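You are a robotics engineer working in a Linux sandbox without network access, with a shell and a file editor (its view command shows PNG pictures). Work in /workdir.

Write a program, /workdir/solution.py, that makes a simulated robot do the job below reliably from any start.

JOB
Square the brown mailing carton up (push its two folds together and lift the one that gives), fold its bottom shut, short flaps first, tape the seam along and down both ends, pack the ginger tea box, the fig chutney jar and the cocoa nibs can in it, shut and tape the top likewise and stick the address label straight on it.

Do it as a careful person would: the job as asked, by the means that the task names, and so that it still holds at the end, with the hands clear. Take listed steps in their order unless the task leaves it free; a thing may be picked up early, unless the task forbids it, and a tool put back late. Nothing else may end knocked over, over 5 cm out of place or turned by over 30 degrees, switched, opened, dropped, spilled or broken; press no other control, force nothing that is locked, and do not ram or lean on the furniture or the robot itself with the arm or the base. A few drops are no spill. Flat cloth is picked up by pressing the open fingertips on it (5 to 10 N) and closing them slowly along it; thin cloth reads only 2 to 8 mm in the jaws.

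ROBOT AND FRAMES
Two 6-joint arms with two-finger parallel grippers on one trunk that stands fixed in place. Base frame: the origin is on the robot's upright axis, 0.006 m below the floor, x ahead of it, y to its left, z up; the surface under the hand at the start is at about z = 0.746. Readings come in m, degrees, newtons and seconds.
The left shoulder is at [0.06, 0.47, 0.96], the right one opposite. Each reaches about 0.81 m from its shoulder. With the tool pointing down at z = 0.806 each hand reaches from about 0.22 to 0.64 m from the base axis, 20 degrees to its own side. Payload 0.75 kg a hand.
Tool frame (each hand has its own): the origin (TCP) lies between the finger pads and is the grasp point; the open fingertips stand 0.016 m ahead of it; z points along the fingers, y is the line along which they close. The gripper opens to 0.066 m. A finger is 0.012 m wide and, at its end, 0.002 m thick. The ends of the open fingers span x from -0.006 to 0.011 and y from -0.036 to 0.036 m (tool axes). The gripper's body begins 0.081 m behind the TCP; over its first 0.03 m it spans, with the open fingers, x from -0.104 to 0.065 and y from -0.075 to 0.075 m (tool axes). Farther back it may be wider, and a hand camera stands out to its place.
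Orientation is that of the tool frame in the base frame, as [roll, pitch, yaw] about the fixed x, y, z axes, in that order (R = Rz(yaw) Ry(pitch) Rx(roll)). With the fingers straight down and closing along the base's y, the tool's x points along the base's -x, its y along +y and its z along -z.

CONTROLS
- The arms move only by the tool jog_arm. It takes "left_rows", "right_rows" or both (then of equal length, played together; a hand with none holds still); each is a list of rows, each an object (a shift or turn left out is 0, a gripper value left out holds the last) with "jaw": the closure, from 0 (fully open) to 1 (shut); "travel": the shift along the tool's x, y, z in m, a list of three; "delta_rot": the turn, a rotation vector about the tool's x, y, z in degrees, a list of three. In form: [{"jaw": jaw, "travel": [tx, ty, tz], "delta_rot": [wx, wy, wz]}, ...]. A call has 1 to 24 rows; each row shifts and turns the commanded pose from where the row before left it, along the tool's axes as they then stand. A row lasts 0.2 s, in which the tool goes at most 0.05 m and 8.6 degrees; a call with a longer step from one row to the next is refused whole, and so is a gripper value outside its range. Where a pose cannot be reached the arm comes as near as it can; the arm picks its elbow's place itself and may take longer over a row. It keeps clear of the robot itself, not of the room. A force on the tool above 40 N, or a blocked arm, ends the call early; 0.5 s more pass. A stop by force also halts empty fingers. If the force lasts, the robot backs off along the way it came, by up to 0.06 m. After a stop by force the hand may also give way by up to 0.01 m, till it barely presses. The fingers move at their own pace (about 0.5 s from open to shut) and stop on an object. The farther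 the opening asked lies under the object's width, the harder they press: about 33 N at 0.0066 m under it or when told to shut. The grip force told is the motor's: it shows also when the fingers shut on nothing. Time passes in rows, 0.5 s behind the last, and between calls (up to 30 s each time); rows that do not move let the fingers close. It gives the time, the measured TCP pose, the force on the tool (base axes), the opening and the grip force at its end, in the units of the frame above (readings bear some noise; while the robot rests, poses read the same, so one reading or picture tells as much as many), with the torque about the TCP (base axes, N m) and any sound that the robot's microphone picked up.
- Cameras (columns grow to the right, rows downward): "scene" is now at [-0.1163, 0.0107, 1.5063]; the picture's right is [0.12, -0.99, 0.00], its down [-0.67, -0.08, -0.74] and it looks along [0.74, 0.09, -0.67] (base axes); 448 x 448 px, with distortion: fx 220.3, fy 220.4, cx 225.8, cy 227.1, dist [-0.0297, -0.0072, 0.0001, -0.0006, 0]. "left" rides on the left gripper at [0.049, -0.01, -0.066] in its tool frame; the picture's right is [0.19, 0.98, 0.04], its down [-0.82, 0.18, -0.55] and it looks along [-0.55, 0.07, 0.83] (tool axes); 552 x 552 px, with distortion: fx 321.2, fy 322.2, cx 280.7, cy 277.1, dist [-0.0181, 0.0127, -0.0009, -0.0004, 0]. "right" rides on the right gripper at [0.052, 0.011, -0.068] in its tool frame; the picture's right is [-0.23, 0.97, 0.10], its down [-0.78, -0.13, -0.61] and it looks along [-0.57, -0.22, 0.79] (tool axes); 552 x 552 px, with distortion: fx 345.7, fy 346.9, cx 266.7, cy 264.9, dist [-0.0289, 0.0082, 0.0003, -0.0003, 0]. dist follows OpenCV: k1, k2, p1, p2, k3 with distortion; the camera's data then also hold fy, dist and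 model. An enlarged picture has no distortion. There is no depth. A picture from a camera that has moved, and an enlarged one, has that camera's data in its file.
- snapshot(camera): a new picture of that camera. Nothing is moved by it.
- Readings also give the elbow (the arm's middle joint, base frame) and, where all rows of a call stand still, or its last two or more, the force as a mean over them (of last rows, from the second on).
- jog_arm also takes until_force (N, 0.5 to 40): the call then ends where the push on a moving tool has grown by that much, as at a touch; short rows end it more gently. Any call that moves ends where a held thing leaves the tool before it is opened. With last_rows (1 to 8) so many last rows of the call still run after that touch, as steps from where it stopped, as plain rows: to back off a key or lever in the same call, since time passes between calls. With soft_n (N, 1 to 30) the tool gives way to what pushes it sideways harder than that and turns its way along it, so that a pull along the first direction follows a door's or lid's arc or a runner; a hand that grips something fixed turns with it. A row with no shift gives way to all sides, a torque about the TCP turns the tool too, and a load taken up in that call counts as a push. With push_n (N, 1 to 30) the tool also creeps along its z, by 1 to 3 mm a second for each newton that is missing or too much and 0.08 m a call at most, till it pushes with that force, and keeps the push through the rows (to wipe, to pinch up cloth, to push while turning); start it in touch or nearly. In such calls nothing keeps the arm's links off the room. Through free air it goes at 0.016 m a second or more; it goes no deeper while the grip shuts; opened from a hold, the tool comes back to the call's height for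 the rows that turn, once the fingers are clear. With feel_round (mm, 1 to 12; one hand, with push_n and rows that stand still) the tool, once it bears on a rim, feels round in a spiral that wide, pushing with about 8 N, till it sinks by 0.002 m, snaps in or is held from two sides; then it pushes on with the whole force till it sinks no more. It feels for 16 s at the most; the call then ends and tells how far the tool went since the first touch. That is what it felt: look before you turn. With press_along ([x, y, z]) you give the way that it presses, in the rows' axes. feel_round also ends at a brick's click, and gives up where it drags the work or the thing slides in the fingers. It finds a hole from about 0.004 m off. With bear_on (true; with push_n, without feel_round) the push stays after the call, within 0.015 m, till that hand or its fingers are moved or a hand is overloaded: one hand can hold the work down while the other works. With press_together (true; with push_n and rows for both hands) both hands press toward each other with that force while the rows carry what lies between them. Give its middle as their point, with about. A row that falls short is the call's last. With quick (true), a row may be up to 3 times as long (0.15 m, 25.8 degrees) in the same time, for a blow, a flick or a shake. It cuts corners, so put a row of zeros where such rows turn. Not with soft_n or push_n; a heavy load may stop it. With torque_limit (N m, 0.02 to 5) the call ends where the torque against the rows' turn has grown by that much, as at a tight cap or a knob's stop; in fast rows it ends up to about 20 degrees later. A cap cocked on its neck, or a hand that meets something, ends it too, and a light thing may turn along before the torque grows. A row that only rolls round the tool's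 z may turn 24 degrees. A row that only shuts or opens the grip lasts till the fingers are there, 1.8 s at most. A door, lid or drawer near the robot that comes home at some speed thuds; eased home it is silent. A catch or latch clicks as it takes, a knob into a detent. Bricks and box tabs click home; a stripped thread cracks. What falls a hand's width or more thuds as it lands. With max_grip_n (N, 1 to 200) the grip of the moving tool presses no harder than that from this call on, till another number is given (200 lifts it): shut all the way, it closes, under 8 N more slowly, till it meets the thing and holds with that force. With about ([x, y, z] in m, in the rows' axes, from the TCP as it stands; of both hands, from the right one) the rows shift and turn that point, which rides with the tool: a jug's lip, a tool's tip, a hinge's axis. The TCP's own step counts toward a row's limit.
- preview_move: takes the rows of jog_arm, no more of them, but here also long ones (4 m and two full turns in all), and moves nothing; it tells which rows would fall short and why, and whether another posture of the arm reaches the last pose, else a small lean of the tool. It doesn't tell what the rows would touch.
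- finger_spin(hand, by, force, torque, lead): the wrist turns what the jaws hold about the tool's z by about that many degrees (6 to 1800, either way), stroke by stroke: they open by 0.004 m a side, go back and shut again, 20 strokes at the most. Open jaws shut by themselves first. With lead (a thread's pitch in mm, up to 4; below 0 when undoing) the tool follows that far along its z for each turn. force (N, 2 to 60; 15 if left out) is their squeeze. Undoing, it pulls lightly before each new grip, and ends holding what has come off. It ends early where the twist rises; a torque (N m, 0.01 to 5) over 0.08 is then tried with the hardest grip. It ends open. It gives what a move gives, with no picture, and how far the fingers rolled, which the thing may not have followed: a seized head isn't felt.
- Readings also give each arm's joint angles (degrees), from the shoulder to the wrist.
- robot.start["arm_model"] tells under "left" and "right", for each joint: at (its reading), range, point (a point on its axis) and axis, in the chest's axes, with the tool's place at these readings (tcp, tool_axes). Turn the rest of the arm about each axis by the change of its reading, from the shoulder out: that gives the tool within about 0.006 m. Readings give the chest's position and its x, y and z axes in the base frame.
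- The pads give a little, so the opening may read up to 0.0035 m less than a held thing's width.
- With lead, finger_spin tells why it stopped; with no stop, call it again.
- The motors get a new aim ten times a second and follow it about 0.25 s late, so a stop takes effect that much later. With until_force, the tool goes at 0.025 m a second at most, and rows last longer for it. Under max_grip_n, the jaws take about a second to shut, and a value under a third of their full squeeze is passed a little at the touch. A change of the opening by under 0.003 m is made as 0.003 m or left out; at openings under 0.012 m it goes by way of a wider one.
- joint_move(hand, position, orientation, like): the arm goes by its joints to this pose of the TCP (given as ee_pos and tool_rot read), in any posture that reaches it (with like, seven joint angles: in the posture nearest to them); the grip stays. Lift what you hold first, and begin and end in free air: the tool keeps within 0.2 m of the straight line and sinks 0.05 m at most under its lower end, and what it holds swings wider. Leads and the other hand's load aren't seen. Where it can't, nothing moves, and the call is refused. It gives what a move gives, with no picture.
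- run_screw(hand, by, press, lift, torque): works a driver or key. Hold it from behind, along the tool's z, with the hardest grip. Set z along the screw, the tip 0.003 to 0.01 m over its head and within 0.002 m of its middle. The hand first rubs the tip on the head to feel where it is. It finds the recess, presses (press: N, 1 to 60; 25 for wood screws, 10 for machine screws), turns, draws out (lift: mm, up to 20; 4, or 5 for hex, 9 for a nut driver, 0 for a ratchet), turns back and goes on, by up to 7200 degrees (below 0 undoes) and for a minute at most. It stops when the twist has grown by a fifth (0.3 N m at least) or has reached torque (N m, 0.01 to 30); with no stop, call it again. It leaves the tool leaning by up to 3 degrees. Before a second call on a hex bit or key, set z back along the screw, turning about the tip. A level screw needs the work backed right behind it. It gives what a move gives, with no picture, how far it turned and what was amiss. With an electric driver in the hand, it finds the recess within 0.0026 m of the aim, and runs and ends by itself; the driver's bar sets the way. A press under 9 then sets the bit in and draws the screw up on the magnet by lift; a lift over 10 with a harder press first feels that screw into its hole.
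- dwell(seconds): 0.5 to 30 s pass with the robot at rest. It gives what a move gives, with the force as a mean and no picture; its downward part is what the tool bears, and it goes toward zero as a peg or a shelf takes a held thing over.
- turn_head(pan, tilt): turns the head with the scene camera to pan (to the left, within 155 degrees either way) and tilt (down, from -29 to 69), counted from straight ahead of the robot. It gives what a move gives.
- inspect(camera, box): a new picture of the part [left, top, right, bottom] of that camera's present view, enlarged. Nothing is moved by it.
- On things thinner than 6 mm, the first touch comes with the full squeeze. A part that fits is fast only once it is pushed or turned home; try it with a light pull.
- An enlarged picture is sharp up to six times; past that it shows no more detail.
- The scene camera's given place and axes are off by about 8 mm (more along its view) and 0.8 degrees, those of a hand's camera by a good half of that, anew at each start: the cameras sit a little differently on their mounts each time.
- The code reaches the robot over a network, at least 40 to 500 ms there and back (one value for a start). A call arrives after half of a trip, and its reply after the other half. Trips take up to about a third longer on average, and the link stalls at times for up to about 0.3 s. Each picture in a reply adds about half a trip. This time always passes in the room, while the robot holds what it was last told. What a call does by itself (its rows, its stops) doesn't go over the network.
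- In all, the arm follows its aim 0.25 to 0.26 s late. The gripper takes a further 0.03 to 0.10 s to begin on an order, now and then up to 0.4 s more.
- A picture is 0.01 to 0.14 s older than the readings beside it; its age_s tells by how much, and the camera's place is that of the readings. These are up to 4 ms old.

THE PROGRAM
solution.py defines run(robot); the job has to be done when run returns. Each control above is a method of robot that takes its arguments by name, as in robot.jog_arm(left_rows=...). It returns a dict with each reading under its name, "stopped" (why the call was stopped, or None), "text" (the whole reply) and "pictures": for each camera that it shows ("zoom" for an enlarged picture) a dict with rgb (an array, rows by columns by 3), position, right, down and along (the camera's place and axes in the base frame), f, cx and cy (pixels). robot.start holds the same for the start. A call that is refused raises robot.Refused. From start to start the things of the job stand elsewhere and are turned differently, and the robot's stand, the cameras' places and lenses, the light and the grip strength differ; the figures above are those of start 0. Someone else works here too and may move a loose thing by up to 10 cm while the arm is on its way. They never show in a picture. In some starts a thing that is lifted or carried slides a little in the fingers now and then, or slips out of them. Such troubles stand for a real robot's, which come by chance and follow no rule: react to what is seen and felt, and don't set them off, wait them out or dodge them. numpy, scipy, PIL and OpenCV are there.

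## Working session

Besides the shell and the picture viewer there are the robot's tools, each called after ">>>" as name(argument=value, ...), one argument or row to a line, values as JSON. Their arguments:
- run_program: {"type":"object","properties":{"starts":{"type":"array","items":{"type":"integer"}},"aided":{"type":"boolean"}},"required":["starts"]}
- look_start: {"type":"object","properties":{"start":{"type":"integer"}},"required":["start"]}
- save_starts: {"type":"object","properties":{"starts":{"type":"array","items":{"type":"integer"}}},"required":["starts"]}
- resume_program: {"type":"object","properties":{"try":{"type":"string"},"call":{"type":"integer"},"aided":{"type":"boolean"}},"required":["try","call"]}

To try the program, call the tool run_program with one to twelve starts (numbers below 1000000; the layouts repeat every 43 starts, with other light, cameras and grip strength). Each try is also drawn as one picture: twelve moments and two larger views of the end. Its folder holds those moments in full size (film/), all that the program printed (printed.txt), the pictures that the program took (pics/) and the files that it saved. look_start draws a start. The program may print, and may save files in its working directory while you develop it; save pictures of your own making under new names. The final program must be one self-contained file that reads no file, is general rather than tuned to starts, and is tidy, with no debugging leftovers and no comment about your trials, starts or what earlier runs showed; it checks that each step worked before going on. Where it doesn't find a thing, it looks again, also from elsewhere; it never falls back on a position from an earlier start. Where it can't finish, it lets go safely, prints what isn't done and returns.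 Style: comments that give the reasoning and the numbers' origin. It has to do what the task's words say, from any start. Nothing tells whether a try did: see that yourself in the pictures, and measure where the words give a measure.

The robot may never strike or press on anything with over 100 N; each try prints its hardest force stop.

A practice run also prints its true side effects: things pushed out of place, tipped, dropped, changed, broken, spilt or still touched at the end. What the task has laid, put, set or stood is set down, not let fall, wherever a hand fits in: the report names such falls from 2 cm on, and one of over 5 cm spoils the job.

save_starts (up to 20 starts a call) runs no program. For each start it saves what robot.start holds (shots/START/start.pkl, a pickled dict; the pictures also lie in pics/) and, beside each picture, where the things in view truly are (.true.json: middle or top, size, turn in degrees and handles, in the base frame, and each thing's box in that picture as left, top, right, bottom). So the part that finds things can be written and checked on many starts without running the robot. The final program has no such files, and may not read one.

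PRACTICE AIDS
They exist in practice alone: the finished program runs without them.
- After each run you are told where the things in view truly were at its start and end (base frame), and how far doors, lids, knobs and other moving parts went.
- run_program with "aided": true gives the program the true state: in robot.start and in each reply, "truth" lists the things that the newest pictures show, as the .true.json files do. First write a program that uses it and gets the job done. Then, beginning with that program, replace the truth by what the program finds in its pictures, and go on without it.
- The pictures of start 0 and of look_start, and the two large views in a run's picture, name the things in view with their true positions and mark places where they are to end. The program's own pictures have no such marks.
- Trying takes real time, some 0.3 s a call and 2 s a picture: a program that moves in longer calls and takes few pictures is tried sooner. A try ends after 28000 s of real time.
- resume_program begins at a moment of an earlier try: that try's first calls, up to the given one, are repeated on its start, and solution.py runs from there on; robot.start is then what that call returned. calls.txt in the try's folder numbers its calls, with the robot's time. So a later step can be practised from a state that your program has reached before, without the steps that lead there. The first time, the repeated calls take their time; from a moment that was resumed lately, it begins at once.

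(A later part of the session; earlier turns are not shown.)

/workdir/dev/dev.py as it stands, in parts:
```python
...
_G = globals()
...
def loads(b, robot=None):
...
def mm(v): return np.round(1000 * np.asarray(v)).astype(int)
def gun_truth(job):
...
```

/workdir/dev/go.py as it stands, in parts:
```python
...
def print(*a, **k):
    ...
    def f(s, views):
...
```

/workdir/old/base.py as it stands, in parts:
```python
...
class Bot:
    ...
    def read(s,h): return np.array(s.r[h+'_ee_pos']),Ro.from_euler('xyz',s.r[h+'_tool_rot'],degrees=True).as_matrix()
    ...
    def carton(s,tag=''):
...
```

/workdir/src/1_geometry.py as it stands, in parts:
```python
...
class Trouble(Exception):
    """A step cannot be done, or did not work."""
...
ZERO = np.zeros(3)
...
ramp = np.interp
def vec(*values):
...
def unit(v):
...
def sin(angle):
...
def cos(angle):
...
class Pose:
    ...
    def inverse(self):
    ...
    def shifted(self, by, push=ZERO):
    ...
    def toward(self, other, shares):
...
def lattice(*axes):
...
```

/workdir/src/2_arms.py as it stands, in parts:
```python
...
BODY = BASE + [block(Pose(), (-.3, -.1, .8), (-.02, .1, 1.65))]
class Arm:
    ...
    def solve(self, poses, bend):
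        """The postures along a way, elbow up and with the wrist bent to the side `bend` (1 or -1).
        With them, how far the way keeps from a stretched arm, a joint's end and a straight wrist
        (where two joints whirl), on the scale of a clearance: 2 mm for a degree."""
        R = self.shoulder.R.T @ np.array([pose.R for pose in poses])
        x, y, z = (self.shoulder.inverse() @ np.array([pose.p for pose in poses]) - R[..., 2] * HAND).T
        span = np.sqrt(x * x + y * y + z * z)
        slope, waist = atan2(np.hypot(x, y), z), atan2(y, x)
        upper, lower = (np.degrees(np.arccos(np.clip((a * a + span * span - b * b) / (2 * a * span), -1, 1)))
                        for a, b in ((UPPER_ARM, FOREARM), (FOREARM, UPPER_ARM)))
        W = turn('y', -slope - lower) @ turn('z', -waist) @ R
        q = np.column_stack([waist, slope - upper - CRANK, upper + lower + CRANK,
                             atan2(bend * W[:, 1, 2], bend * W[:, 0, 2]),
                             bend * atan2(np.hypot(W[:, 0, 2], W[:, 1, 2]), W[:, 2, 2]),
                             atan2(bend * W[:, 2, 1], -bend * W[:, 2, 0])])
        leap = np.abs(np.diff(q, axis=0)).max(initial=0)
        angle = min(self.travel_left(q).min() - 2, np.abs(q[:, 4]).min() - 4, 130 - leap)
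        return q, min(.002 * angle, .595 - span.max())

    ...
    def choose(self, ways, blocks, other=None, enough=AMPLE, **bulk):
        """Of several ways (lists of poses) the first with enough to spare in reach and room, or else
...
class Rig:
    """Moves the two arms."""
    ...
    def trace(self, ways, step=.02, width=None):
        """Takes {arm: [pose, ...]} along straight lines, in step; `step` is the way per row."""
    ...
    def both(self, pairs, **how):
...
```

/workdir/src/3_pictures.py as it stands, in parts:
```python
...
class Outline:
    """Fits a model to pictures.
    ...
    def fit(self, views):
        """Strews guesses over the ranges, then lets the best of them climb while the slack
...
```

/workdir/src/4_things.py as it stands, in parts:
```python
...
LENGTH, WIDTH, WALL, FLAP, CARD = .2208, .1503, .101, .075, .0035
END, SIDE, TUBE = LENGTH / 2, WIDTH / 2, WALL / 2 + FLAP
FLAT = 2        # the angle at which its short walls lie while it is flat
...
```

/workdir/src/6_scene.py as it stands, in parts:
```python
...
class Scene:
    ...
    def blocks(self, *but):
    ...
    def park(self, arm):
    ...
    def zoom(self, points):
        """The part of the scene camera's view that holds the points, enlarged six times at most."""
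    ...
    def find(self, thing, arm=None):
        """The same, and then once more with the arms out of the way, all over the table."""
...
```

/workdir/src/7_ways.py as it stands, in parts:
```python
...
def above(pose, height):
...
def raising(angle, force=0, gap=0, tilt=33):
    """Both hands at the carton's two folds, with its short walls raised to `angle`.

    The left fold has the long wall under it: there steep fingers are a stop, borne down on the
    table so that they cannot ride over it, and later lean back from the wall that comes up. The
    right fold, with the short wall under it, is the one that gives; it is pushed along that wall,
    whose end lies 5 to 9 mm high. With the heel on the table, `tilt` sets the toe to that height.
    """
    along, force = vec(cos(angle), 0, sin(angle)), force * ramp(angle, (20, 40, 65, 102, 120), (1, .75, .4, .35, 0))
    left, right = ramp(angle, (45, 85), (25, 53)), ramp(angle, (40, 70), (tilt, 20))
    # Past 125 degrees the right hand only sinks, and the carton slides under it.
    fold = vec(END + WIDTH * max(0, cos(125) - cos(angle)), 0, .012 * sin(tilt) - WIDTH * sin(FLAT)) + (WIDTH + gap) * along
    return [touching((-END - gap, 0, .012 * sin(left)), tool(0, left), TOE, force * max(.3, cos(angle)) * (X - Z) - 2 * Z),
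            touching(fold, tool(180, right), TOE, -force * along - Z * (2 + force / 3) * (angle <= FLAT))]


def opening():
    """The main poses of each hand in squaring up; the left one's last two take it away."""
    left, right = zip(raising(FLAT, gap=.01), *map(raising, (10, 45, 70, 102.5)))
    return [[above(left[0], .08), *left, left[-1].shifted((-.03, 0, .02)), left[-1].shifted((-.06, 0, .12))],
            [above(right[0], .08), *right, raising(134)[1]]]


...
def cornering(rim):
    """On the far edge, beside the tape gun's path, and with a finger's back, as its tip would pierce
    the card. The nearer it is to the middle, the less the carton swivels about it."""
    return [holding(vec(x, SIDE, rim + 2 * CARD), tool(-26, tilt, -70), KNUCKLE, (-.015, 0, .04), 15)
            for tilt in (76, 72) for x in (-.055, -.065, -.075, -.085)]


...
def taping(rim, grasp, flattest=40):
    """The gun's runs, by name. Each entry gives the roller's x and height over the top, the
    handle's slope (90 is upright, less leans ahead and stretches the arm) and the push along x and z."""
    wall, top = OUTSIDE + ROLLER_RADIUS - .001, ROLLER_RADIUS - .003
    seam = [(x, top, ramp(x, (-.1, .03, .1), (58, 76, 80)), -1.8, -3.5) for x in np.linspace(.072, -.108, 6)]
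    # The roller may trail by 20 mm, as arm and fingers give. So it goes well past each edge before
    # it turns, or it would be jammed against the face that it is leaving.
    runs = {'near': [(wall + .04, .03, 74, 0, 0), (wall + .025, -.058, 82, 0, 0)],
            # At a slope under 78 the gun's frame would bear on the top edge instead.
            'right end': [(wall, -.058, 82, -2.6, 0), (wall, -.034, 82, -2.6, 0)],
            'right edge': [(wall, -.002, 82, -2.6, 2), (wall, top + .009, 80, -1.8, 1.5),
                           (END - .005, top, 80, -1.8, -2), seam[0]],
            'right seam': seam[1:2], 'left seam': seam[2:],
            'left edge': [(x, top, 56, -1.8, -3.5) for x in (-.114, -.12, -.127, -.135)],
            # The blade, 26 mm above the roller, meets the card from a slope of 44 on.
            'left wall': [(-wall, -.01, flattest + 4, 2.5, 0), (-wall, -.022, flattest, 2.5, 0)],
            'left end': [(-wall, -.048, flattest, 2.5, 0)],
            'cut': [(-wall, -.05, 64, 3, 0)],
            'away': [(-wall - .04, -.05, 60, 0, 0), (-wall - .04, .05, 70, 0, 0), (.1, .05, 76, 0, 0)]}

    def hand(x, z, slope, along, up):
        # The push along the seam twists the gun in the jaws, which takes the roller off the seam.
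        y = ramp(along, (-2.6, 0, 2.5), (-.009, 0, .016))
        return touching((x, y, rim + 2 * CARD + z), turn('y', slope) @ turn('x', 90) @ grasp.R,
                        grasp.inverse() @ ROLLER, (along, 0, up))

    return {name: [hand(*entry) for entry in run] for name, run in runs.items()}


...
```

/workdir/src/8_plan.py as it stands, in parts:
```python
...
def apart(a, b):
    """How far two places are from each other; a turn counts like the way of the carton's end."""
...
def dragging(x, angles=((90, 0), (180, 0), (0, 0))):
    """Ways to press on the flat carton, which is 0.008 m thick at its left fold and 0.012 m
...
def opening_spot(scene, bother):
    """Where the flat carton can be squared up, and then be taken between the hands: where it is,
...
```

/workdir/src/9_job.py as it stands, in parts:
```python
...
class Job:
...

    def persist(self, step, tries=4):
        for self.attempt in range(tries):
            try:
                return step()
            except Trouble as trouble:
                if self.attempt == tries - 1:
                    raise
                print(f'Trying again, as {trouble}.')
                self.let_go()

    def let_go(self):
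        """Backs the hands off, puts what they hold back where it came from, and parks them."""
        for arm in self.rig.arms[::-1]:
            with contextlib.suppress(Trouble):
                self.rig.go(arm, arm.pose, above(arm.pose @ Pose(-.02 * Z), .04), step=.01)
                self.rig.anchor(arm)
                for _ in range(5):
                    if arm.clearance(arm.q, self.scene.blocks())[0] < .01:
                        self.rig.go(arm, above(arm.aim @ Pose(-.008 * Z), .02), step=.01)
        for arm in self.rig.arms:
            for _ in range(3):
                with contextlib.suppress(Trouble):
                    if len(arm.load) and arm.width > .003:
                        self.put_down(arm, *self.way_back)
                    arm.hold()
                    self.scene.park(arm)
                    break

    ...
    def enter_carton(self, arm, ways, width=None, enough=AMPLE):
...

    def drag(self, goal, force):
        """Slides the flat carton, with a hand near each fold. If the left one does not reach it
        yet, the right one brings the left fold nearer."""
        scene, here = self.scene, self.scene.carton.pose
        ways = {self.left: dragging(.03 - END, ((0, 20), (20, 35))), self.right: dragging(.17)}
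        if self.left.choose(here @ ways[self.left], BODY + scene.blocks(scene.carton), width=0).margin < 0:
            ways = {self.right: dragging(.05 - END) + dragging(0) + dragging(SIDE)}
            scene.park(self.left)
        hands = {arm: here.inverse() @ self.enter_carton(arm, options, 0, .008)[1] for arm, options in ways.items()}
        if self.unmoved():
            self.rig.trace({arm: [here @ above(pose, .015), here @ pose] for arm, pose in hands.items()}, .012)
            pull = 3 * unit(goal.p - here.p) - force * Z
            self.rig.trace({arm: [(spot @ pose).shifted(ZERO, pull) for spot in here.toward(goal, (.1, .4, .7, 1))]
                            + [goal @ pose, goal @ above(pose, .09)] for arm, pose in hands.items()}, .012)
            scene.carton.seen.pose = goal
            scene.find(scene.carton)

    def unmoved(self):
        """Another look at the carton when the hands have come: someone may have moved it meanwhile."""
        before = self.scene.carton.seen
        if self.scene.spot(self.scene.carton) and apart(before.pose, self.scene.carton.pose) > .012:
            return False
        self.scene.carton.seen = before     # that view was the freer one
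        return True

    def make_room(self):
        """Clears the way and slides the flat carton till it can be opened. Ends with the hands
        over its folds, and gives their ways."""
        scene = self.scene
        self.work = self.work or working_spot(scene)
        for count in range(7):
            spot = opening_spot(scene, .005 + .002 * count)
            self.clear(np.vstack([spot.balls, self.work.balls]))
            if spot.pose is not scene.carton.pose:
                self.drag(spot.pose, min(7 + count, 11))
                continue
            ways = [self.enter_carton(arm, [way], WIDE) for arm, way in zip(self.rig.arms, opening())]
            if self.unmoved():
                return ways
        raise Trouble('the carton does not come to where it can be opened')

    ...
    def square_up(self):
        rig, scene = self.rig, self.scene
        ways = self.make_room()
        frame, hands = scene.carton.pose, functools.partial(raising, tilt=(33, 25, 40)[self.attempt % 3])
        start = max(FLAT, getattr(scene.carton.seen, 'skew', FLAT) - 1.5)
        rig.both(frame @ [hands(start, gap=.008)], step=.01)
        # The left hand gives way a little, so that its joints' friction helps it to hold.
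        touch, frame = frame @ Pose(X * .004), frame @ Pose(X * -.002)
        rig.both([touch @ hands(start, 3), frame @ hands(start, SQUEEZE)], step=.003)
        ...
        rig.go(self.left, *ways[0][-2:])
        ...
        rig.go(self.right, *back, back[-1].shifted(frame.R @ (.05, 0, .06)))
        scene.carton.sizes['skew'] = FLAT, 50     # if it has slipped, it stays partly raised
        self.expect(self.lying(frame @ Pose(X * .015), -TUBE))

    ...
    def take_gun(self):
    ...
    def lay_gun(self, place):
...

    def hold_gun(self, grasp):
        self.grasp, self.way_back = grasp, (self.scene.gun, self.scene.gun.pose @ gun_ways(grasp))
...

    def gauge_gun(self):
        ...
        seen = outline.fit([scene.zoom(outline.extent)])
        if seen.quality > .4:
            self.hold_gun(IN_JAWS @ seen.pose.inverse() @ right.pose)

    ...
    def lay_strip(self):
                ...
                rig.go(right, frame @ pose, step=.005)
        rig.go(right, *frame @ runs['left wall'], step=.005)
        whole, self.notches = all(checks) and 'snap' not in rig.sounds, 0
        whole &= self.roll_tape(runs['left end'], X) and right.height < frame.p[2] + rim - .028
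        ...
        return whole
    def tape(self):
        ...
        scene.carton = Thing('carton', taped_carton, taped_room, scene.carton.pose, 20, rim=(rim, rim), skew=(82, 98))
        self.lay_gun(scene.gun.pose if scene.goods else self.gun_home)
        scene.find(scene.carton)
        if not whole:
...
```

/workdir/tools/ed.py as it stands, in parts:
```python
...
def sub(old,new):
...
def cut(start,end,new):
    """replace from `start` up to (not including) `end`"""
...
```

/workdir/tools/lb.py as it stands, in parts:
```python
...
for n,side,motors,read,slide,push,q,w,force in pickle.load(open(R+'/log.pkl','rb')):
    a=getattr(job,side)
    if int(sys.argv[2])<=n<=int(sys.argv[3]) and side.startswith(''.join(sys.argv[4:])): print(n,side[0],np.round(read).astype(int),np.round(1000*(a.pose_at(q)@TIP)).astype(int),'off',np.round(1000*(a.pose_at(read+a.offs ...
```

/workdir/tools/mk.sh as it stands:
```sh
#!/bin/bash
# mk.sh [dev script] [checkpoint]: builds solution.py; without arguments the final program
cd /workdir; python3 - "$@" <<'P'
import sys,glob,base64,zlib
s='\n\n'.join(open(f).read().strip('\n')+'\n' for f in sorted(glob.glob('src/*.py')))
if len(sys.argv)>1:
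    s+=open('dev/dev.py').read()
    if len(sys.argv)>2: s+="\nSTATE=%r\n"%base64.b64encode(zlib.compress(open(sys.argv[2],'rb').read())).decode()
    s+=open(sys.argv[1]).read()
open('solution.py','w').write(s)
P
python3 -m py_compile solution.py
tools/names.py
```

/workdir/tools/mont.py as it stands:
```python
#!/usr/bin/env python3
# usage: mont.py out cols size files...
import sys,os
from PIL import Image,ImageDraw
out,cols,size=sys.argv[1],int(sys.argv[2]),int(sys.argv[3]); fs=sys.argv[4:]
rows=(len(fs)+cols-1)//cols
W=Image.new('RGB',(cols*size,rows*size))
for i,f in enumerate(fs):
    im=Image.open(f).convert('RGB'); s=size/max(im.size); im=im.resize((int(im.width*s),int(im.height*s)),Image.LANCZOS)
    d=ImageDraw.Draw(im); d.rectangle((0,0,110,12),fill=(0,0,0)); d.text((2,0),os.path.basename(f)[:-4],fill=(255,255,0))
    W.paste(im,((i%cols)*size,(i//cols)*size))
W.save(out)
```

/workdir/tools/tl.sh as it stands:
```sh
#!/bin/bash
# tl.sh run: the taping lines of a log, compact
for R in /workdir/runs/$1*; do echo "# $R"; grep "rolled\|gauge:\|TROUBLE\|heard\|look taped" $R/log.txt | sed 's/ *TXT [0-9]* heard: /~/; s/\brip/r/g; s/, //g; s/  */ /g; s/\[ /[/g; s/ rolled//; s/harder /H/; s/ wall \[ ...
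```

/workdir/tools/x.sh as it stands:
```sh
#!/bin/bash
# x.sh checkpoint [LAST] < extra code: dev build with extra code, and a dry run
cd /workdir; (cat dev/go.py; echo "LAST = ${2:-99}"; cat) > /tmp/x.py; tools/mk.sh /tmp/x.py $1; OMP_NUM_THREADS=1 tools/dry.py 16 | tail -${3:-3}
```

```bash
cd /workdir && sed -i 's/    a=getattr(job,side)/    a=getattr(job,side); q=q+a.offset/; s/,.w%.0f.%(1000\*w))/)/' tools/lb.py; export OMP_NUM_THREADS=1; tools/lb.py 099_start101 127 148 r | grep -v "P \[0 0 0\]"; tools/lb.py 099_start98 143 146 r; tools/lb.py 099_start92 153 156 r; tools/lb.py 099_start93 113 119 r; echo; tools/lb.py 099_start96 328 333 l;  tools/lb.py 099_start96 390 393 l
```

```text
127 r [ -22   24  129   31   43 -139] [ 348 -506  746] off [-1  0  0] P [ 0  0 -2] F [ 5 -7 20]
128 r [ -21   24  130   32   42 -138] [ 348 -496  745] off [-3  0  1] P [ 0 12 -6] F [ 10 -21  -7]
143 r [ -28   30  127   40   53 -151] [ 342 -490  747] off [-1 -2  0] P [ 0  0 -2] F [-10   3  13]
144 r [ -26   30  127   42   53 -151] [ 342 -480  747] off [-2  0  1] P [ 0 12 -6] F [  8 -19  -6]
146 r [ 20  -2 126  20  52 -81] [ 342 -299  890] off [ 1 -6  4] P [ 0 -1 -4] F [-14 -13  18]
143 r [ -25   23  136 -144  -37   35] [ 319 -499  736] off [ 0 -1  0] P [ 0  0 -2] F [ 1 -5 13]
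144 r [ -23   23  136 -143  -37   36] [ 319 -489  736] off [-2 -1  1] P [ 0 12 -6] F [  8 -22  -6]
146 r [  19   -6  132 -157  -48   97] [ 319 -307  878] off [ 2 -6  7] P [ 0 -1 -4] F [-12 -19  28]
153 r [ -34   30  126 -137  -54   25] [ 326 -506  744] off [ 2 -4  0] P [ 0  0 -2] F [-9  4 14]
154 r [ -33   30  128 -135  -54   24] [ 326 -496  744] off [-2  1  0] P [ 0 12 -6] F [  7 -21  -7]
156 r [  15   -6  130 -152  -51   93] [ 325 -314  887] off [ 2 -5  5] P [ 0 -1 -4] F [-11 -13  20]
114 r [  15    2  120 -155  -57   85] [ 362 -307  891] off [ 3 -4  5] P [ 0 -1 -4] F [ -9 -10  20]
116 r [  24    7  120 -152  -47   89] [ 356 -253  853] off [11 -1 17] P [0 0 0] F [  3 -12  35]
118 r [  -5   -3  113 -158  -74   70] [ 376 -420  954] off [-1 -2 -2] P [0 0 0] F [ 1  0 -7]

330 l [-57  36  86 -85  29 104] [ 324 -116  898] off [-2 -2 -1] P [0 0 0] F [  7 -13  -6]
331 l [-47  57  56 -91  53  41] [ 398 -144  899] off [-1 -2  2] P [0 0 0] F [-13  13   4]
332 l [-48  64  49 -91  51  40] [ 402 -158  859] off [ 1 -2  8] P [  0   0 -15] F [-10  17  26]
390 l [-58  35  88 -89  26 106] [ 322 -116  898] off [ 0  0 -2] P [0 0 0] F [  7 -13  -6]
391 l [-48  54  62 -95  50  45] [ 397 -140  899] off [ 0 -1  2] P [0 0 0] F [-1  0  4]
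392 l [-48  61  55 -95  49  43] [ 402 -155  859] off [ 2 -2  8] P [  0   0 -15] F [-15  22  28]
```

```bash
cd /workdir && cat > /tmp/e.py <<'E'
import sys; sys.path.insert(0,'tools')
from ed import *
sub('''left[-1].shifted((-.06, 0, .12))]''','''left[-1].shifted((-.07, 0, .155))]''')
sub('''    fold = vec(END + WIDTH * max(0, cos(125) - cos(angle)), 0, .012 * sin(tilt) - WIDTH * sin(FLAT)) + (WIDTH + gap) * along
''','''    crease = vec(END + WIDTH * max(0, cos(125) - cos(angle)), 0, .012 * sin(tilt) - WIDTH * sin(FLAT))
    fold = crease + (WIDTH + ramp(angle, (15, 45), (0, .0025)) + gap) * along
''')
sub('KNUCKLE, (-.015, 0, .04), 15)','KNUCKLE, (-.015, 0, .04), 13)')
sub('np.abs(q[:, 4]).min() - 4, 130','.7 * (np.abs(q[:, 4]).min() - 4), 130')
cut('''    def drag(self''','''    def unmoved''','''    def drag(self, goal, force):
        """Slides the flat carton, with a hand near each fold. If the left one does not reach it
        yet, the right one, which cannot turn it alone, brings the left fold to its place."""
        scene, here = self.scene, self.scene.carton.pose
        ways = {self.left: dragging(.03 - END, ((0, 20), (20, 35))), self.right: dragging(.17)}
        if self.left.choose(here @ ways[self.left], BODY + scene.blocks(scene.carton), width=0).margin < 0:
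            ways = {self.right: dragging(.05 - END) + dragging(0) + dragging(SIDE)}
            goal = here.shifted(goal @ (-END * X) - here @ (-END * X))
            scene.park(self.left)
        hands = {arm: here.inverse() @ self.enter_carton(arm, options, 0, .008)[1] for arm, options in ways.items()}
        if self.unmoved():
            self.rig.trace({arm: [here @ above(pose, .015), here @ pose] for arm, pose in hands.items()}, .012)
            pull = 3 * unit(goal.p - here.p) - force * Z
            self.rig.trace({arm: [(spot @ pose).shifted(ZERO, pull) for spot in here.toward(goal, (.1, .4, .7, 1))]
                            + [goal @ pose, goal @ above(pose, .09)] for arm, pose in hands.items()}, .012)
            scene.carton.seen.pose = goal
        if self.left not in hands:
            scene.park(self.right)
        scene.find(scene.carton)

''')
sub('''        rig, scene = self.rig, self.scene
        ways = self.make_room()
''','''        rig, scene = self.rig, self.scene
        scene.find(scene.carton)
        ways = self.make_room()
''')
sub('''        scene.carton.sizes['skew'] = FLAT, 50     # if it has slipped, it stays partly raised
''','')
sub('''        rig.both(frame @ [hands(start, gap=.008)], step=.01)
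''','''        scene.carton.sizes['skew'] = FLAT, 95     # should it slip, it stays partly raised
        rig.both(frame @ [hands(start, gap=.008)], step=.01)
''')
sub('''            spot = opening_spot(scene, .005 + .002 * count)
''','''            # Once it is partly raised, sliding would press it flat again.
            spot = opening_spot(scene, .005 + .002 * count + .0005 * (self.raised() - FLAT))
''')
sub('''start = max(FLAT, getattr(scene.carton.seen, 'skew', FLAT) - 1.5)''','''start = max(FLAT, self.raised() - 1.5)''')
sub('''    def make_room(self):''','''    def raised(self):
        return getattr(self.scene.carton.seen, 'skew', FLAT)

    def make_room(self):''')
cut('''    def persist(self''','''    def let_go''','''    def persist(self, step, tries=4):
        for attempt in range(tries):
            try:
                self.attempt = attempt
                return step()
            except Trouble as trouble:
                if attempt == tries - 1:
                    raise
                print(f'Trying again, as {trouble}.')
                self.let_go()

''')
sub('''        self.lay_gun(scene.gun.pose if scene.goods else self.gun_home)
''','''        self.persist(functools.partial(self.return_gun, scene.gun.pose if scene.goods else self.gun_home))
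''')
sub('''    def hold_gun(self''','''    def return_gun(self, place):
        gun = self.scene.gun
        if not len(self.right.load):
            self.scene.find(gun)
            if apart(gun.pose, place) < .035:
                return
            self.take_gun()
        self.lay_gun(place)
        if apart(gun.pose, place) > .035:
            raise Trouble('the tape gun is not back in its place')

    def hold_gun(self''')
E
python3 /tmp/e.py; tools/tl.sh 099 | grep -v "TROUBLE n=[0-9]* [^t]\|gauge\|look taped" | sed 's/^~r(\[[0-9]* [0-9]*\] H[0-9]).*(\[-9/(\[-9/' | grep -v "^~[a-z~]* [0-9]* \[[0-9]" | sed 's/ w2.*//; s/ h\[[^]]*\]//' | cut -c1-170
```

```text
# /workdir/runs/099_start100
([-93 187] H2)~rr([-130 183] H2)~rr~r 191 [-127 11 134] H0 slope 40 side -4 roller [-126 -4 127]
~snap 193 [-123 12 136] H0 slope 70 side -5 roller [-140 -6 120]
([-93 117] H0)~r([-138 101] H0) 354 [-116 10 60] HNone slope 42 side -7 roller [-121 -10 45]
~snap 356 [-111 13 66] H4 slope 72 side -10 roller [-138 -22 47]
TROUBLE n=369 tape: the tape has not run in one piece
~rr([17 120] H1)~rr([-20 118] H1)~rr([-56 116] H1)~r([-94 112] H1)~r([-138 106] H1)~r~rsnapr 419 [-124 12 55] H0 slope 39 side -4 roller [-122 -4 49]
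~snap 421 [-121 15 61] H0 slope 68 side -6 roller [-134 -12 49]
# /workdir/runs/099_start101
~rr([20 193] H1)~rr([-16 192] H1)~rr([-54 191] H1)~r([-92 188] H1)~rr([-127 185] H1)~rr~r 215 [-129 8 134] H0 slope 43 side -4 roller [-127 -3 131]
~snap 217 [-133 8 133] H0 slope 67 side -4 roller [-139 -4 126]
([-91 113] H0)~r([-135 100] H0)~rr~r 371 [-124 11 56] H0 slope 38 side -4 roller [-123 1 53]
~snaprsnap 373 [-128 12 60] H0 slope 66 side -4 roller [-134 3 52]
# /workdir/runs/099_start102
([-91 190] H0)~r([-136 174] H0) 182 [-113 9 132] HNone slope 42 side -5 roller [-122 -3 112]
~snap 184 [-112 12 138] H4 slope 71 side -5 roller [-139 -4 118]
TROUBLE n=198 tape: the tape has not run in one piece
([-93 186] H3)~rr([-128 183] H3)~rr~r 241 [-125 12 132] H0 slope 39 side -4 roller [-126 -7 124]
~snap 243 [-118 15 136] H0 slope 70 side -4 roller [-140 -6 117]
([-90 113] H0)~rr([-127 111] H0)~rr~rsnapr 386 [-131 11 55] H0 slope 39 side -3 roller [-130 -5 48]
~snap 388 [-135 9 60] H0 slope 67 side -2 roller [-141 -7 50]
# /workdir/runs/099_start103
~r([19 194] H0)~r([-20 194] H0)~rr([-54 193] H0)~rr([-89 192] H0)~r([-137 174] H0)~r~r 172 [-123 12 133] H0 slope 40 side -3 roller [-125 8 123]
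~snap 174 [-125 14 137] H0 slope 67 side -1 roller [-132 15 127]
# /workdir/runs/099_start86
# /workdir/runs/099_start92
# /workdir/runs/099_start93
~rr([16 193] H1)~rr([-22 192] H1)~rr([-57 190] H1)~rr([-96 187] H1)~r([-142 172] H1)~rr~r 183 [-127 12 126] H0 slope 38 side -5 roller [-125 -3 122]
~snap 185 [-131 12 133] H0 slope 67 side -4 roller [-136 0 127]
([-92 118] H0)~r([-135 100] H0)~snapr 316 [-110 9 59] H4 slope 43 side -3 roller [-118 3 36]
~rsnap 318 [-111 14 69] H4 slope 71 side -2 roller [-134 8 48]
# /workdir/runs/099_start96
([-93 188] H0)~r([-138 175] H0)~r~r 201 [-125 12 130] H0 slope 40 side -6 roller [-128 -10 123]
~snap 203 [-124 13 136] H0 slope 69 side -6 roller [-140 -12 125]
([-93 114] H0)~r([-137 98] H0)~r~snapr 342 [-116 13 59] H3 slope 42 side -6 roller [-123 -11 44]
~snap 344 [-117 16 64] H3 slope 70 side -5 roller [-136 -9 50]
TROUBLE n=355 tape lay_gun put_down jaws _logged_play play: a move was stopped: stopped in row 1 (right hand): the force on the tool passed its limit at 40 N (the reading
([-90 119] H0)~r([-136 99] H0)~snapr 403 [-112 11 60] H4 slope 44 side -3 roller [-119 3 34]
~rsnap 405 [-113 15 69] H4 slope 71 side -1 roller [-134 6 48]
# /workdir/runs/099_start98
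# /workdir/runs/099_start99
```

```bash
cd /workdir && cat > tools/rips.py <<'E'
#!/usr/bin/env python3
import glob,re,sys
for R in sorted(glob.glob('/workdir/runs/%s*'%sys.argv[1])):
    o=''
    for l in open(R+'/log.txt'):
        if 'heard' in l: o+=l.split('heard:')[1].replace('rip','r').replace('snap','S').replace(', ','').strip()+'.'
        elif ' rolled ' in l: o+='%s|'%l.split('harder ')[1].split()[0].replace('0','').replace('None','X')
        elif 'gauge:' in l:
            if '|' in o: print(R[-3:],o.replace('.|','|'))
            o=''
E
chmod +x tools/rips.py; tools/rips.py 099; tools/rips.py 092
```

```text
100 r.2|rrr.2|r.2|rrr.2|r.2|rr.2|rr.2|rr.r|S|
100 rSr|rrr|r|rr|rr|rr|r|X|S.4|
100 rSrSr.1|rrr.1|rr.1|rr.1|rr.1|r.1|r.1|r.rSr|S|
101 r.1|rrr.1|rr.1|rr.1|rr.1|r.1|rr.1|rr.r|S|
101 r|rrr|r|rr|rr|rr|r|rr.r|SrS|
102 r|rrr|r|rr|rr|rr|r|X|S.4|
102 rr.3|rr.r.3|r.3|r.3|r.3|rr.3|rr.3|rr.r|S|
102 rSr|Sr|r|rr|rr|rr|rr|rr.rSr|S|
103 r|rr|r|r|rr|rr|r|r.r|S|
t93 rr.1|rrr.1|rr.1|rr.1|rr.1|rr.1|r.1|rr.r|S|
t93 rSr|rrr|r|rr|rr|rr|r|Sr.4|rS.4|
t96 r|rr|r|rr|rr|rr|r|r.r|S|
t96 rSr|rrr|r|rr|rr|rr|r|r.Sr.3|S.3|
t96 r|Srrr|r|rr|rr|rr|r|Sr.4|rS.4|
t89 r|rr|r|rr|rr|rr|r|r|r|S|
t89 rSr|rrr|r|rr|rr|r|rr|SrS|X|
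t89 rSr|rrr|r|rr|rr|rr|r|r|r|SrS|
t93 r|rr|r|rr|rr|rr|r|X|S.
t96 r|rr.r|r|rr|rr|rr|rr|rS|X|
t96 rr.1|rrr.1|rr.1|rr.1|rr.1|rr.1|r.1|r|S|
t96 r|rrr|r|rr|rr|rr|r|S|rS|
t96 r|rrr|r|rr|rr|rr|r|r|r|S|
t96 r|rr.r|r|rr|rr|rrr|r|rS|X|
t96 rSr|rrr|r|rr|rr|rr|r|r|rSr|S|
```

```bash
cd /workdir && cat > /tmp/e.py <<'E'
import sys; sys.path.insert(0,'tools')
from ed import *
sub('''            'left end': [(-wall, -.048, flattest, 2.5, 0)],
''','''            'left rim': [(-wall, z, flattest + 4, 2.5, 0) for z in (-.008, -.004, 0, .004, .008)],
            'left end': [(-wall, -.022, flattest, 2.5, 0), (-wall, -.05, flattest, 2.5, 0)],
''')
sub('''        rig.go(right, *frame @ runs['left wall'], step=.005)
''','''        so_far = rig.sounds
        rig.go(right, *frame @ runs['left wall'], step=.005)
        # If it has skipped too much in dropping, the tape only takes again back at the edge.
        for pose in runs['left rim']:
            if rig.sounds == so_far:
                rig.go(right, frame @ pose, step=.005)
''')
E
python3 /tmp/e.py; ls runs/099_start102/ck04* runs/099_start93/ck11* runs/099_start100/ck11*; cat > dev/rim.py <<'E'
TRIES=1; VERBOSE=False
def before(job, robot):
    go = Rig.go
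    def g(s, arm, *p, **k):
        n = len(s.sounds); go(s, arm, *p, **k); F = job.scene.carton.pose.inverse()
        if arm is job.right and len(arm.load) and (F.R @ arm.push)[0] > 1 and not _G.get('DRY'):
            job.scene.zoom(arm.pose.p + .17 * lattice(*[(-1, 1)] * 3) - .1 * Z)
            _print(robot.n, 'aim', mm(F @ (arm.aim @ arm.point)), 'is', mm(F @ (arm.pose @ arm.point)), gun_truth(job).split('] ', 1)[1].split(' wall')[0], s.sounds[n:])
    Rig.go = g
E
tools/x.sh runs/099_start102/ck04_*.pkl 4 < dev/rim.py
```

```text
runs/099_start100/ck11_318.pkl
runs/099_start102/ck04_144.pkl
runs/099_start93/ck11_280.pkl
The end
== dry 16: 48 calls, 5 pics, sim 148 s, cpu 1 s
```

>>> resume_program(
  try="099_start102",
  call=144,
  aided=true,
)

```text
start 102: the program ran to its end; ended at 588 s after 82 calls; force stops 0; side effects: none; picture: runs/100_start102/film.png
truly, at the start (base frame, m): brown mailing carton middle [0.44, -0.132, 0.739], turned -101.0 degrees; ginger tea box middle [0.271, 0.129, 0.766], turned -34.0 degrees; brown mailing carton inside top [0.396, -0.124, 0.815], turned -101.0 degrees; fig chutney jar middle [0.41, 0.12, 0.77], turned -80.0 degrees; cocoa nibs can middle [0.339, 0.208, 0.77], turned -114.0 degrees; address label middle [0.537, 0.135, 0.812], turned -70.0 degrees; brown mailing carton front bottom flap middle [0.352, -0.116, 0.739], turned to 0.0 degrees (shut 90.0, open 0.0); brown mailing carton left bottom flap middle [0.363, -0.082, 0.745], turned to 0.0 degrees (shut 90.0, open 0.0); brown mailing carton back bottom flap middle [0.324, -0.263, 0.748], turned to 0.0 degrees (shut 90.0, open 0.0); brown mailing carton left wall middle [0.446, -0.098, 0.745], turned to 2.0 degrees (shut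 90.0, open 0.0); brown mailing carton back wall middle [0.412, -0.28, 0.748], turned to 178.0 degrees (shut 90.0, open 0.0); label feeder middle [0.561, 0.144, 0.774], turned -70.0 degrees; brown mailing carton left top flap middle [0.53, -0.114, 0.745], turned to 0.0 degrees (shut 90.0, open 0.0); brown mailing carton front top flap middle [0.527, -0.149, 0.739], turned to 0.0 degrees (shut 90.0, open 0.0); brown mailing carton back top flap middle [0.499, -0.296, 0.748], turned to 0.0 degrees (shut 90.0, open 0.0); carton leaflet middle [0.695, -0.222, 0.87], turned -92.0 degrees
truly, at the end (base frame, m): brown mailing carton middle [0.269, -0.237, 0.863], turned -71.0 degrees; ginger tea box middle [0.275, -0.603, 0.766], turned -31.0 degrees; brown mailing carton inside top [0.341, -0.212, 0.908], turned -71.0 degrees; fig chutney jar middle [0.538, -0.496, 0.77], turned -84.0 degrees; cocoa nibs can middle [0.339, 0.208, 0.77], turned -114.0 degrees; address label middle [0.537, 0.135, 0.812], turned -70.0 degrees; brown mailing carton back bottom flap middle [0.379, -0.205, 0.914], turned to 90.2 degrees (shut 90.0, open 0.0); brown mailing carton left bottom flap middle [0.316, -0.146, 0.91], turned to 89.9 degrees (shut 90.0, open 0.0); red tape gun middle [0.437, -0.579, 0.766], turned -36.0 degrees; brown mailing carton back wall middle [0.415, -0.192, 0.863], turned to 92.4 degrees (shut 90.0, open 0.0); brown mailing carton front bottom flap middle [0.305, -0.225, 0.914], turned to 90.2 degrees (shut 90.0, open 0.0); brown mailing carton left wall middle [0.305, -0.109, 0.863], turned to 87.6 degrees (shut 90.0, open 0.0); brown mailing carton right bottom flap middle [0.368, -0.284, 0.91], turned to 89.9 degrees (shut 90.0, open 0.0); brown mailing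 carton right wall middle [0.379, -0.32, 0.863], turned to 87.6 degrees (shut 90.0, open 0.0); brown mailing carton back top flap middle [0.415, -0.192, 0.775], turned to 0.4 degrees (shut 90.0, open 0.0); brown mailing carton left top flap middle [0.305, -0.109, 0.778], turned to -0.0 degrees (shut 90.0, open 0.0)
truly, parts that move: brown mailing carton front bottom flap turns from 90 (shut) to 0 (open) degrees: 0 at the start, -1.1 to 90.5 on the way, 90.2 at the end; brown mailing carton left bottom flap turns from 90 (shut) to 0 (open) degrees: 0 at the start, 0 to 96.9 on the way, 89.9 at the end; brown mailing carton back bottom flap turns from 90 (shut) to 0 (open) degrees: 0 at the start, -1.5 to 90.3 on the way, 90.2 at the end; brown mailing carton left wall turns from 90 (shut) to 0 (open) degrees: 2 at the start, 2 to 135 on the way, 87.6 at the end; brown mailing carton back wall turns from 90 (shut) to 0 (open) degrees: 178 at the start, 45 to 178 on the way, 92.4 at the end; brown mailing carton left top flap turns from 90 (shut) to 0 (open) degrees: 0 at the start, 0 to 0 on the way, -0 at the end; brown mailing carton front top flap turns from 90 (shut) to 0 (open) degrees: 0 at the start, 0 to 3 on the way, 1.5 at the end; brown mailing carton back top flap turns from 90 (shut) to 0 (open) degrees: 0 at the start, 0 to 2.5 on the way, 0.4 at the end
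180 aim [-125   16  157] is [-119   11  157] slope 41 side -2 roller [-123    4  137] 
182 aim [-125   16  172] is [-118   11  168] slope 45 side -2 roller [-123    7  149] 
184 aim [-125   16  176] is [-118   11  173] slope 45 side -2 roller [-123    7  152] 
186 aim [-125   16  180] is [-118   10  177] slope 45 side -2 roller [-123    4  156] 
188 aim [-125   16  184] is [-118   11  181] slope 45 side -2 roller [-122    6  160] 
190 aim [-125   16  188] is [-118   11  185] slope 46 side -2 roller [-124    5  163] 
192 aim [-125   16  130] is [-118   12  128] slope 41 side -2 roller [-122    6  105] 
194 aim [-124   16  130] is [-118   10  126] slope 42 side -2 roller [-123    3  103] 
196 aim [-123   16  129] is [-116    9  127] slope 43 side -2 roller [-123    3  102] 
198 aim [-121   16  129] is [-113    9  128] slope 43 side -3 roller [-120    2  101] 
200 aim [-120   16  129] is [-111    9  129] slope 44 side -3 roller [-121    2   99] 
203 aim [-120   16  130] is [-114   15  141] slope 74 side -1 roller [-146    5  111] 
205 aim [-119   16  130] is [-114   15  140] slope 73 side -1 roller [-144    5  112] 
207 aim [-118   16  130] is [-114   15  141] slope 73 side -1 roller [-144    5  112] 
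209 aim [-117   16  130] is [-110   16  142] slope 74 side -2 roller [-145    3  111] 
211 aim [-115   16  130] is [-107   17  144] slope 74 side -2 roller [-142    3  113] 
TROUBLE n=226 tape: the tape has not run in one piece
Stopped in 4 tape the bottom
```

```bash
cd /workdir && grep "rolled\|gauge:\|heard" runs/100_start102/log.txt | cut -c1-150 | grep -v "heard: rip" ; ls runs/100_start102/pics | head -30 | tr '\n' ' '; grep "rolled \[-1[12]" runs/099_start10[0-3]/log.txt runs/099_start9[36]/log.txt | grep "slope [34]" | sed 's/.*start//; s/.log.txt://; s/wall.*//'
```

```text
  154 gauge: roller moved [0 0 0] lean 36 | grip 27.0 true h[7 0 0] slope 112 side -0 roller [190 -35 179] wall [-112   -7]
  165 rolled [102  -3 145] harder 1 h[ 8 -4  2] slope 81 side 3 roller [125   6 140] wall [-112   -8] w23.2
  168 rolled [ 50   4 199] harder 1 h[ 9 -2  3] slope 81 side 5 roller [ 59  14 193] wall [-112   -8] w22.0
  169 rolled [ 22   4 198] harder 1  w22.0
  173 rolled [-17   4 196] harder 1  w22.0
  174 rolled [-54   4 191] harder 1  w22.8
  175 rolled [-92   3 187] harder 1  w23.2
  176 rolled [-129    2  184] harder 1  w23.6
  201 rolled [-111    9  129] harder None h[9 5 2] slope 44 side -3 roller [-121    2   99] wall [-112   -8] w22.8
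  212 rolled [-107   17  144] harder None h[10  8  1] slope 74 side -2 roller [-142    1  113] wall [-111   -8] w24.7
   TXT 213 heard: snap
  218 gauge: roller moved [0 0 0] lean 36 | grip 25.5 true h[12  1  1] slope 113 side -4 roller [178 -51 177] wall [-112   -8]
179_zoom.json 179_zoom.png 180_zoom.json 180_zoom.png 182_zoom.json 182_zoom.png 190_zoom.json 190_zoom.png 203_zoom.json 203_zoom.png 206_zoom.json 206_zoom.png 219_zoom.json 219_zoom.png 222_zoom.json 222_zoom.png 224_zoom.json 224_zoom.png 226_zoom.json 226_zoom.png 228_zoom.json 228_zoom.png 230_zoom.json 230_zoom.png 232_zoom.json 232_zoom.png 234_zoom.json 234_zoom.png 236_zoom.json 236_zoom.png 100  191 rolled [-127   11  134] harder 0 h[ 6  1 -3] slope 40 side -4 roller [-126   -4  127] 
100  354 rolled [-116   10   60] harder None h[ 5  7 -7] slope 42 side -7 roller [-121  -10   45] 
100  419 rolled [-124   12   55] harder 0 h[4 2 0] slope 39 side -4 roller [-122   -4   49] 
101  215 rolled [-129    8  134] harder 0 h[ 4 -1 -6] slope 43 side -4 roller [-127   -3  131] 
101  371 rolled [-124   11   56] harder 0 h[ 4 -1 -8] slope 38 side -4 roller [-123    1   53] 
102  182 rolled [-113    9  132] harder None h[ 4  4 -3] slope 42 side -5 roller [-122   -3  112] 
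102  241 rolled [-125   12  132] harder 0 h[ 5 -1  2] slope 39 side -4 roller [-126   -7  124] 
103  172 rolled [-123   12  133] harder 0 h[ 5  3 -6] slope 40 side -3 roller [-125    8  123] 
93  183 rolled [-127   12  126] harder 0 h[ 4  2 -6] slope 38 side -5 roller [-125   -3  122] 
93  316 rolled [-110    9   59] harder 4 h[ 6  7 -4] slope 43 side -3 roller [-118    3   36] 
96  201 rolled [-125   12  130] harder 0 h[ 3  1 -1] slope 40 side -6 roller [-128  -10  123] 
96  342 rolled [-116   13   59] harder 3 h[3 3 1] slope 42 side -6 roller [-123  -11   44] 
96  403 rolled [-112   11   60] harder 4 h[8 8 2] slope 44 side -3 roller [-119    3   34] 
```

```bash
cd /workdir && grep -h "gauge:" runs/099_*/log.txt | sed 's/gauge: roller moved//; s/| grip.*true//; s/slope.*side/side/; s/roller.*//; s/  */ /g' | tr '\n' ';'; tools/mont.py /tmp/m.png 3 448 runs/100_start102/fit154_held_gun.jpg runs/100_start102/pics/180_zoom.png runs/100_start102/pics/190_zoom.png
```

```text
 167 [ 4 0 -1] lean 37 h[ 2 1 -1] side -2 ; 199 [8 0 2] lean 36 h[1 3 0] side -6 ; 329 [ 0 0 -15] lean 39 h[ 3 1 -1] side 1 ; 362 [ 5 0 -8] lean 38 h[5 2 0] side -4 ; 396 [1 0 1] lean 35 h[2 1 2] side -2 ; 427 [ 1 0 14] lean 33 h[4 2 2] side -6 ; 192 [ 1 0 -4] lean 38 h[ 2 2 -8] side -3 ; 223 [2 0 6] lean 35 h[ 5 1 -3] side -7 ; 347 [1 0 0] lean 37 h[ 2 3 -8] side -2 ; 379 [3 0 1] lean 36 h[ 1 1 -4] side -7 ; 154 [ 4 0 -14] lean 40 h[ 2 0 -3] side 0 ; 190 [ 9 0 -6] lean 38 h[ 3 2 -4] side -8 ; 215 [ 1 0 -5] lean 37 h[4 0 0] side -0 ; 249 [4 0 0] lean 36 h[4 2 0] side -6 ; 360 [ -2 0 -12] lean 39 h[ 3 0 -2] side -2 ; 394 [ 2 0 -11] lean 40 h[ 4 -1 -1] side -6 ; 74 [ 1 0 -8] lean 38 h[ 2 3 -5] side -7 ; 148 [ 3 0 -9] lean 38 h[ 3 2 -5] side 2 ; 180 [ 6 0 -5] lean 37 h[ 1 4 -4] side -3 ; 75 [ 1 0 -8] lean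 39 h[ 3 3 -3] side -14 ; 161 [11 0 3] lean 37 h[ 0 4 -6] side -1 ; 191 [14 0 3] lean 36 h[ 0 2 -3] side -6 ; 291 [ 12 0 -19] lean 40 h[ 1 1 -3] side 1 ; 324 [ 15 0 -11] lean 38 h[ 4 4 -2] side -5 ; 180 [-1 0 6] lean 36 h[3 0 0] side -2 ; 209 [2 0 9] lean 35 h[2 2 1] side -8 ; 318 [-2 0 4] lean 36 h[3 1 1] side -4 ; 350 [1 0 6] lean 36 h[2 2 1] side -8 ; 378 [-4 0 2] lean 36 h[5 2 2] side -2 ; 411 [1 0 4] lean 36 h[4 5 2] side -2 ;
```

View /tmp/m.png

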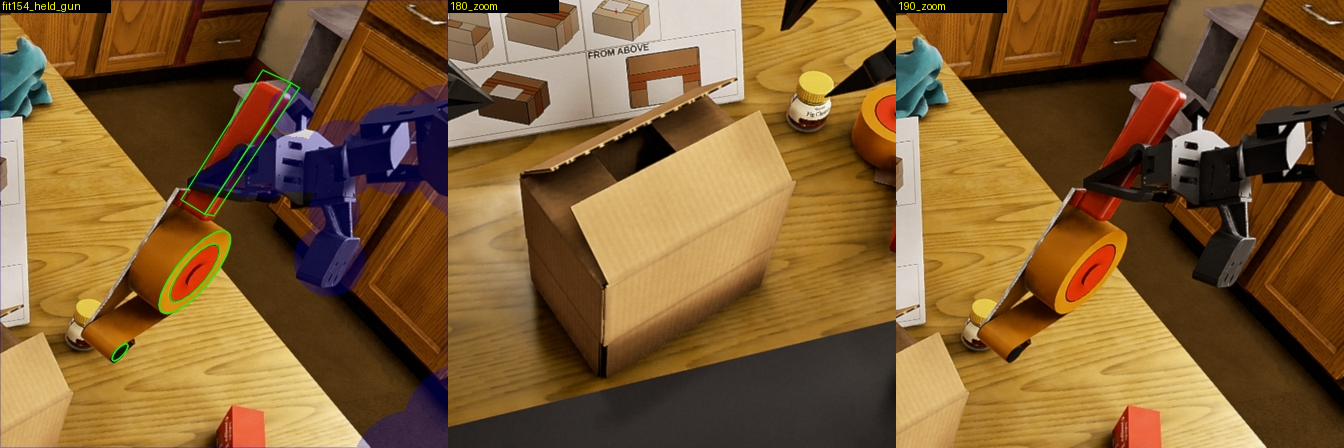

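```bash
cd /workdir && cat > /tmp/a.py <<'E'
import sys,glob; sys.path.insert(0,'tools')
from lab import *
for R in ['runs/100_start102']+sorted(glob.glob('runs/099_start10[012]')):
    o=[]
    for n,model,frame,rng,views,T in loads(open(R+'/fits.pkl','rb').read()):
        if model.__name__=='held_gun':
            O=Outline(held_gun,frame,**{k:v[1] for k,v in rng.items()}); r=O.fit(views); o.append('%d:%.2f(%.0f)'%(n,r.quality,r.flex))
    print(R,*o)
E
OMP_NUM_THREADS=1 python3 /tmp/a.py; grep -n "def held_gun" -A10 src/4_things.py; tools/mont.py /tmp/m.png 3 448 runs/100_start102/pics/{219,230,232}_zoom.png
```

```text
runs/100_start102 154:0.40(4) 218:0.40(6)
runs/099_start100 199:0.60(4) 427:0.65(6)
runs/099_start101 192:0.61(-6) 223:0.61(5) 347:0.54(-3) 379:0.62(2)
runs/099_start102 154:0.52(-4) 190:0.55(-3) 215:0.48(-1) 249:0.47(5) 360:0.50(-3) 394:0.47(-2)
102:def held_gun(flex=0):
103-    """The gun in the frame IN_JAWS; the fingers let it give sideways by the angle `flex`."""
104-    return [face(*[(x + z * sin(flex), y, z - x * sin(flex)) for x, y, z in IN_JAWS.inverse() @ np.array(corners[1:])],
105-                 colour=colour) for colour, corners in tape_gun()]
106-
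107-
108-def label():
109-    return [face(*rectangle(-LABEL_LENGTH / 2, LABEL_LENGTH / 2, -LABEL_WIDTH / 2, LABEL_WIDTH / 2, 0), colour='pale')]
110-
111-
112-def feeder():
```

View /tmp/m.png

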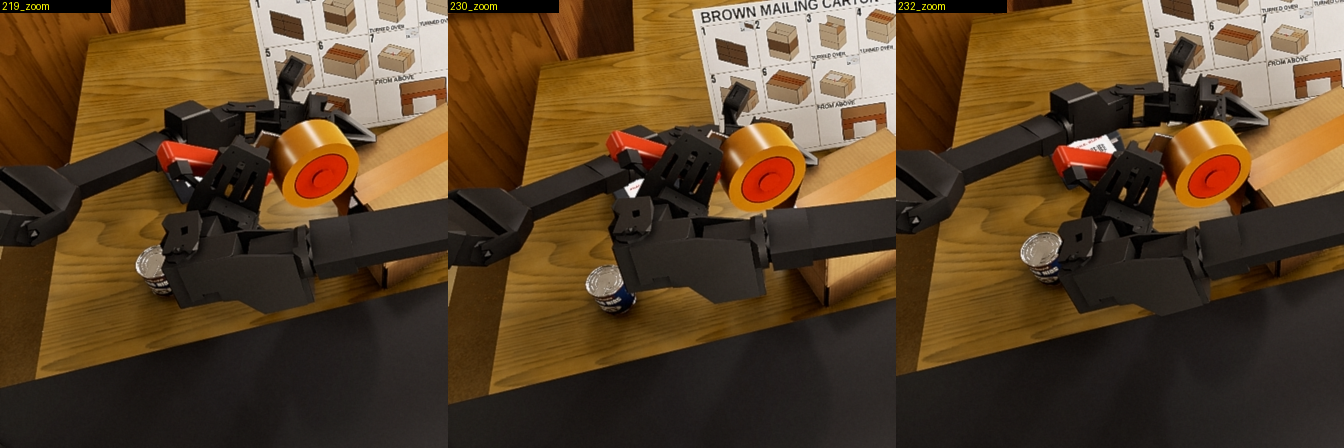

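```bash
cd /workdir && python3 - <<'E'
import sys; sys.path.insert(0,'tools')
from ed import *
sub('''        if seen.quality > .4:
''','''        if seen.quality > .3:       # the hand hides half of it
''')
E
tools/x.sh runs/099_start93/ck11_*.pkl 11 < dev/rim.py
```

```text
The end
== dry 16: 46 calls, 5 pics, sim 135 s, cpu 1 s
```

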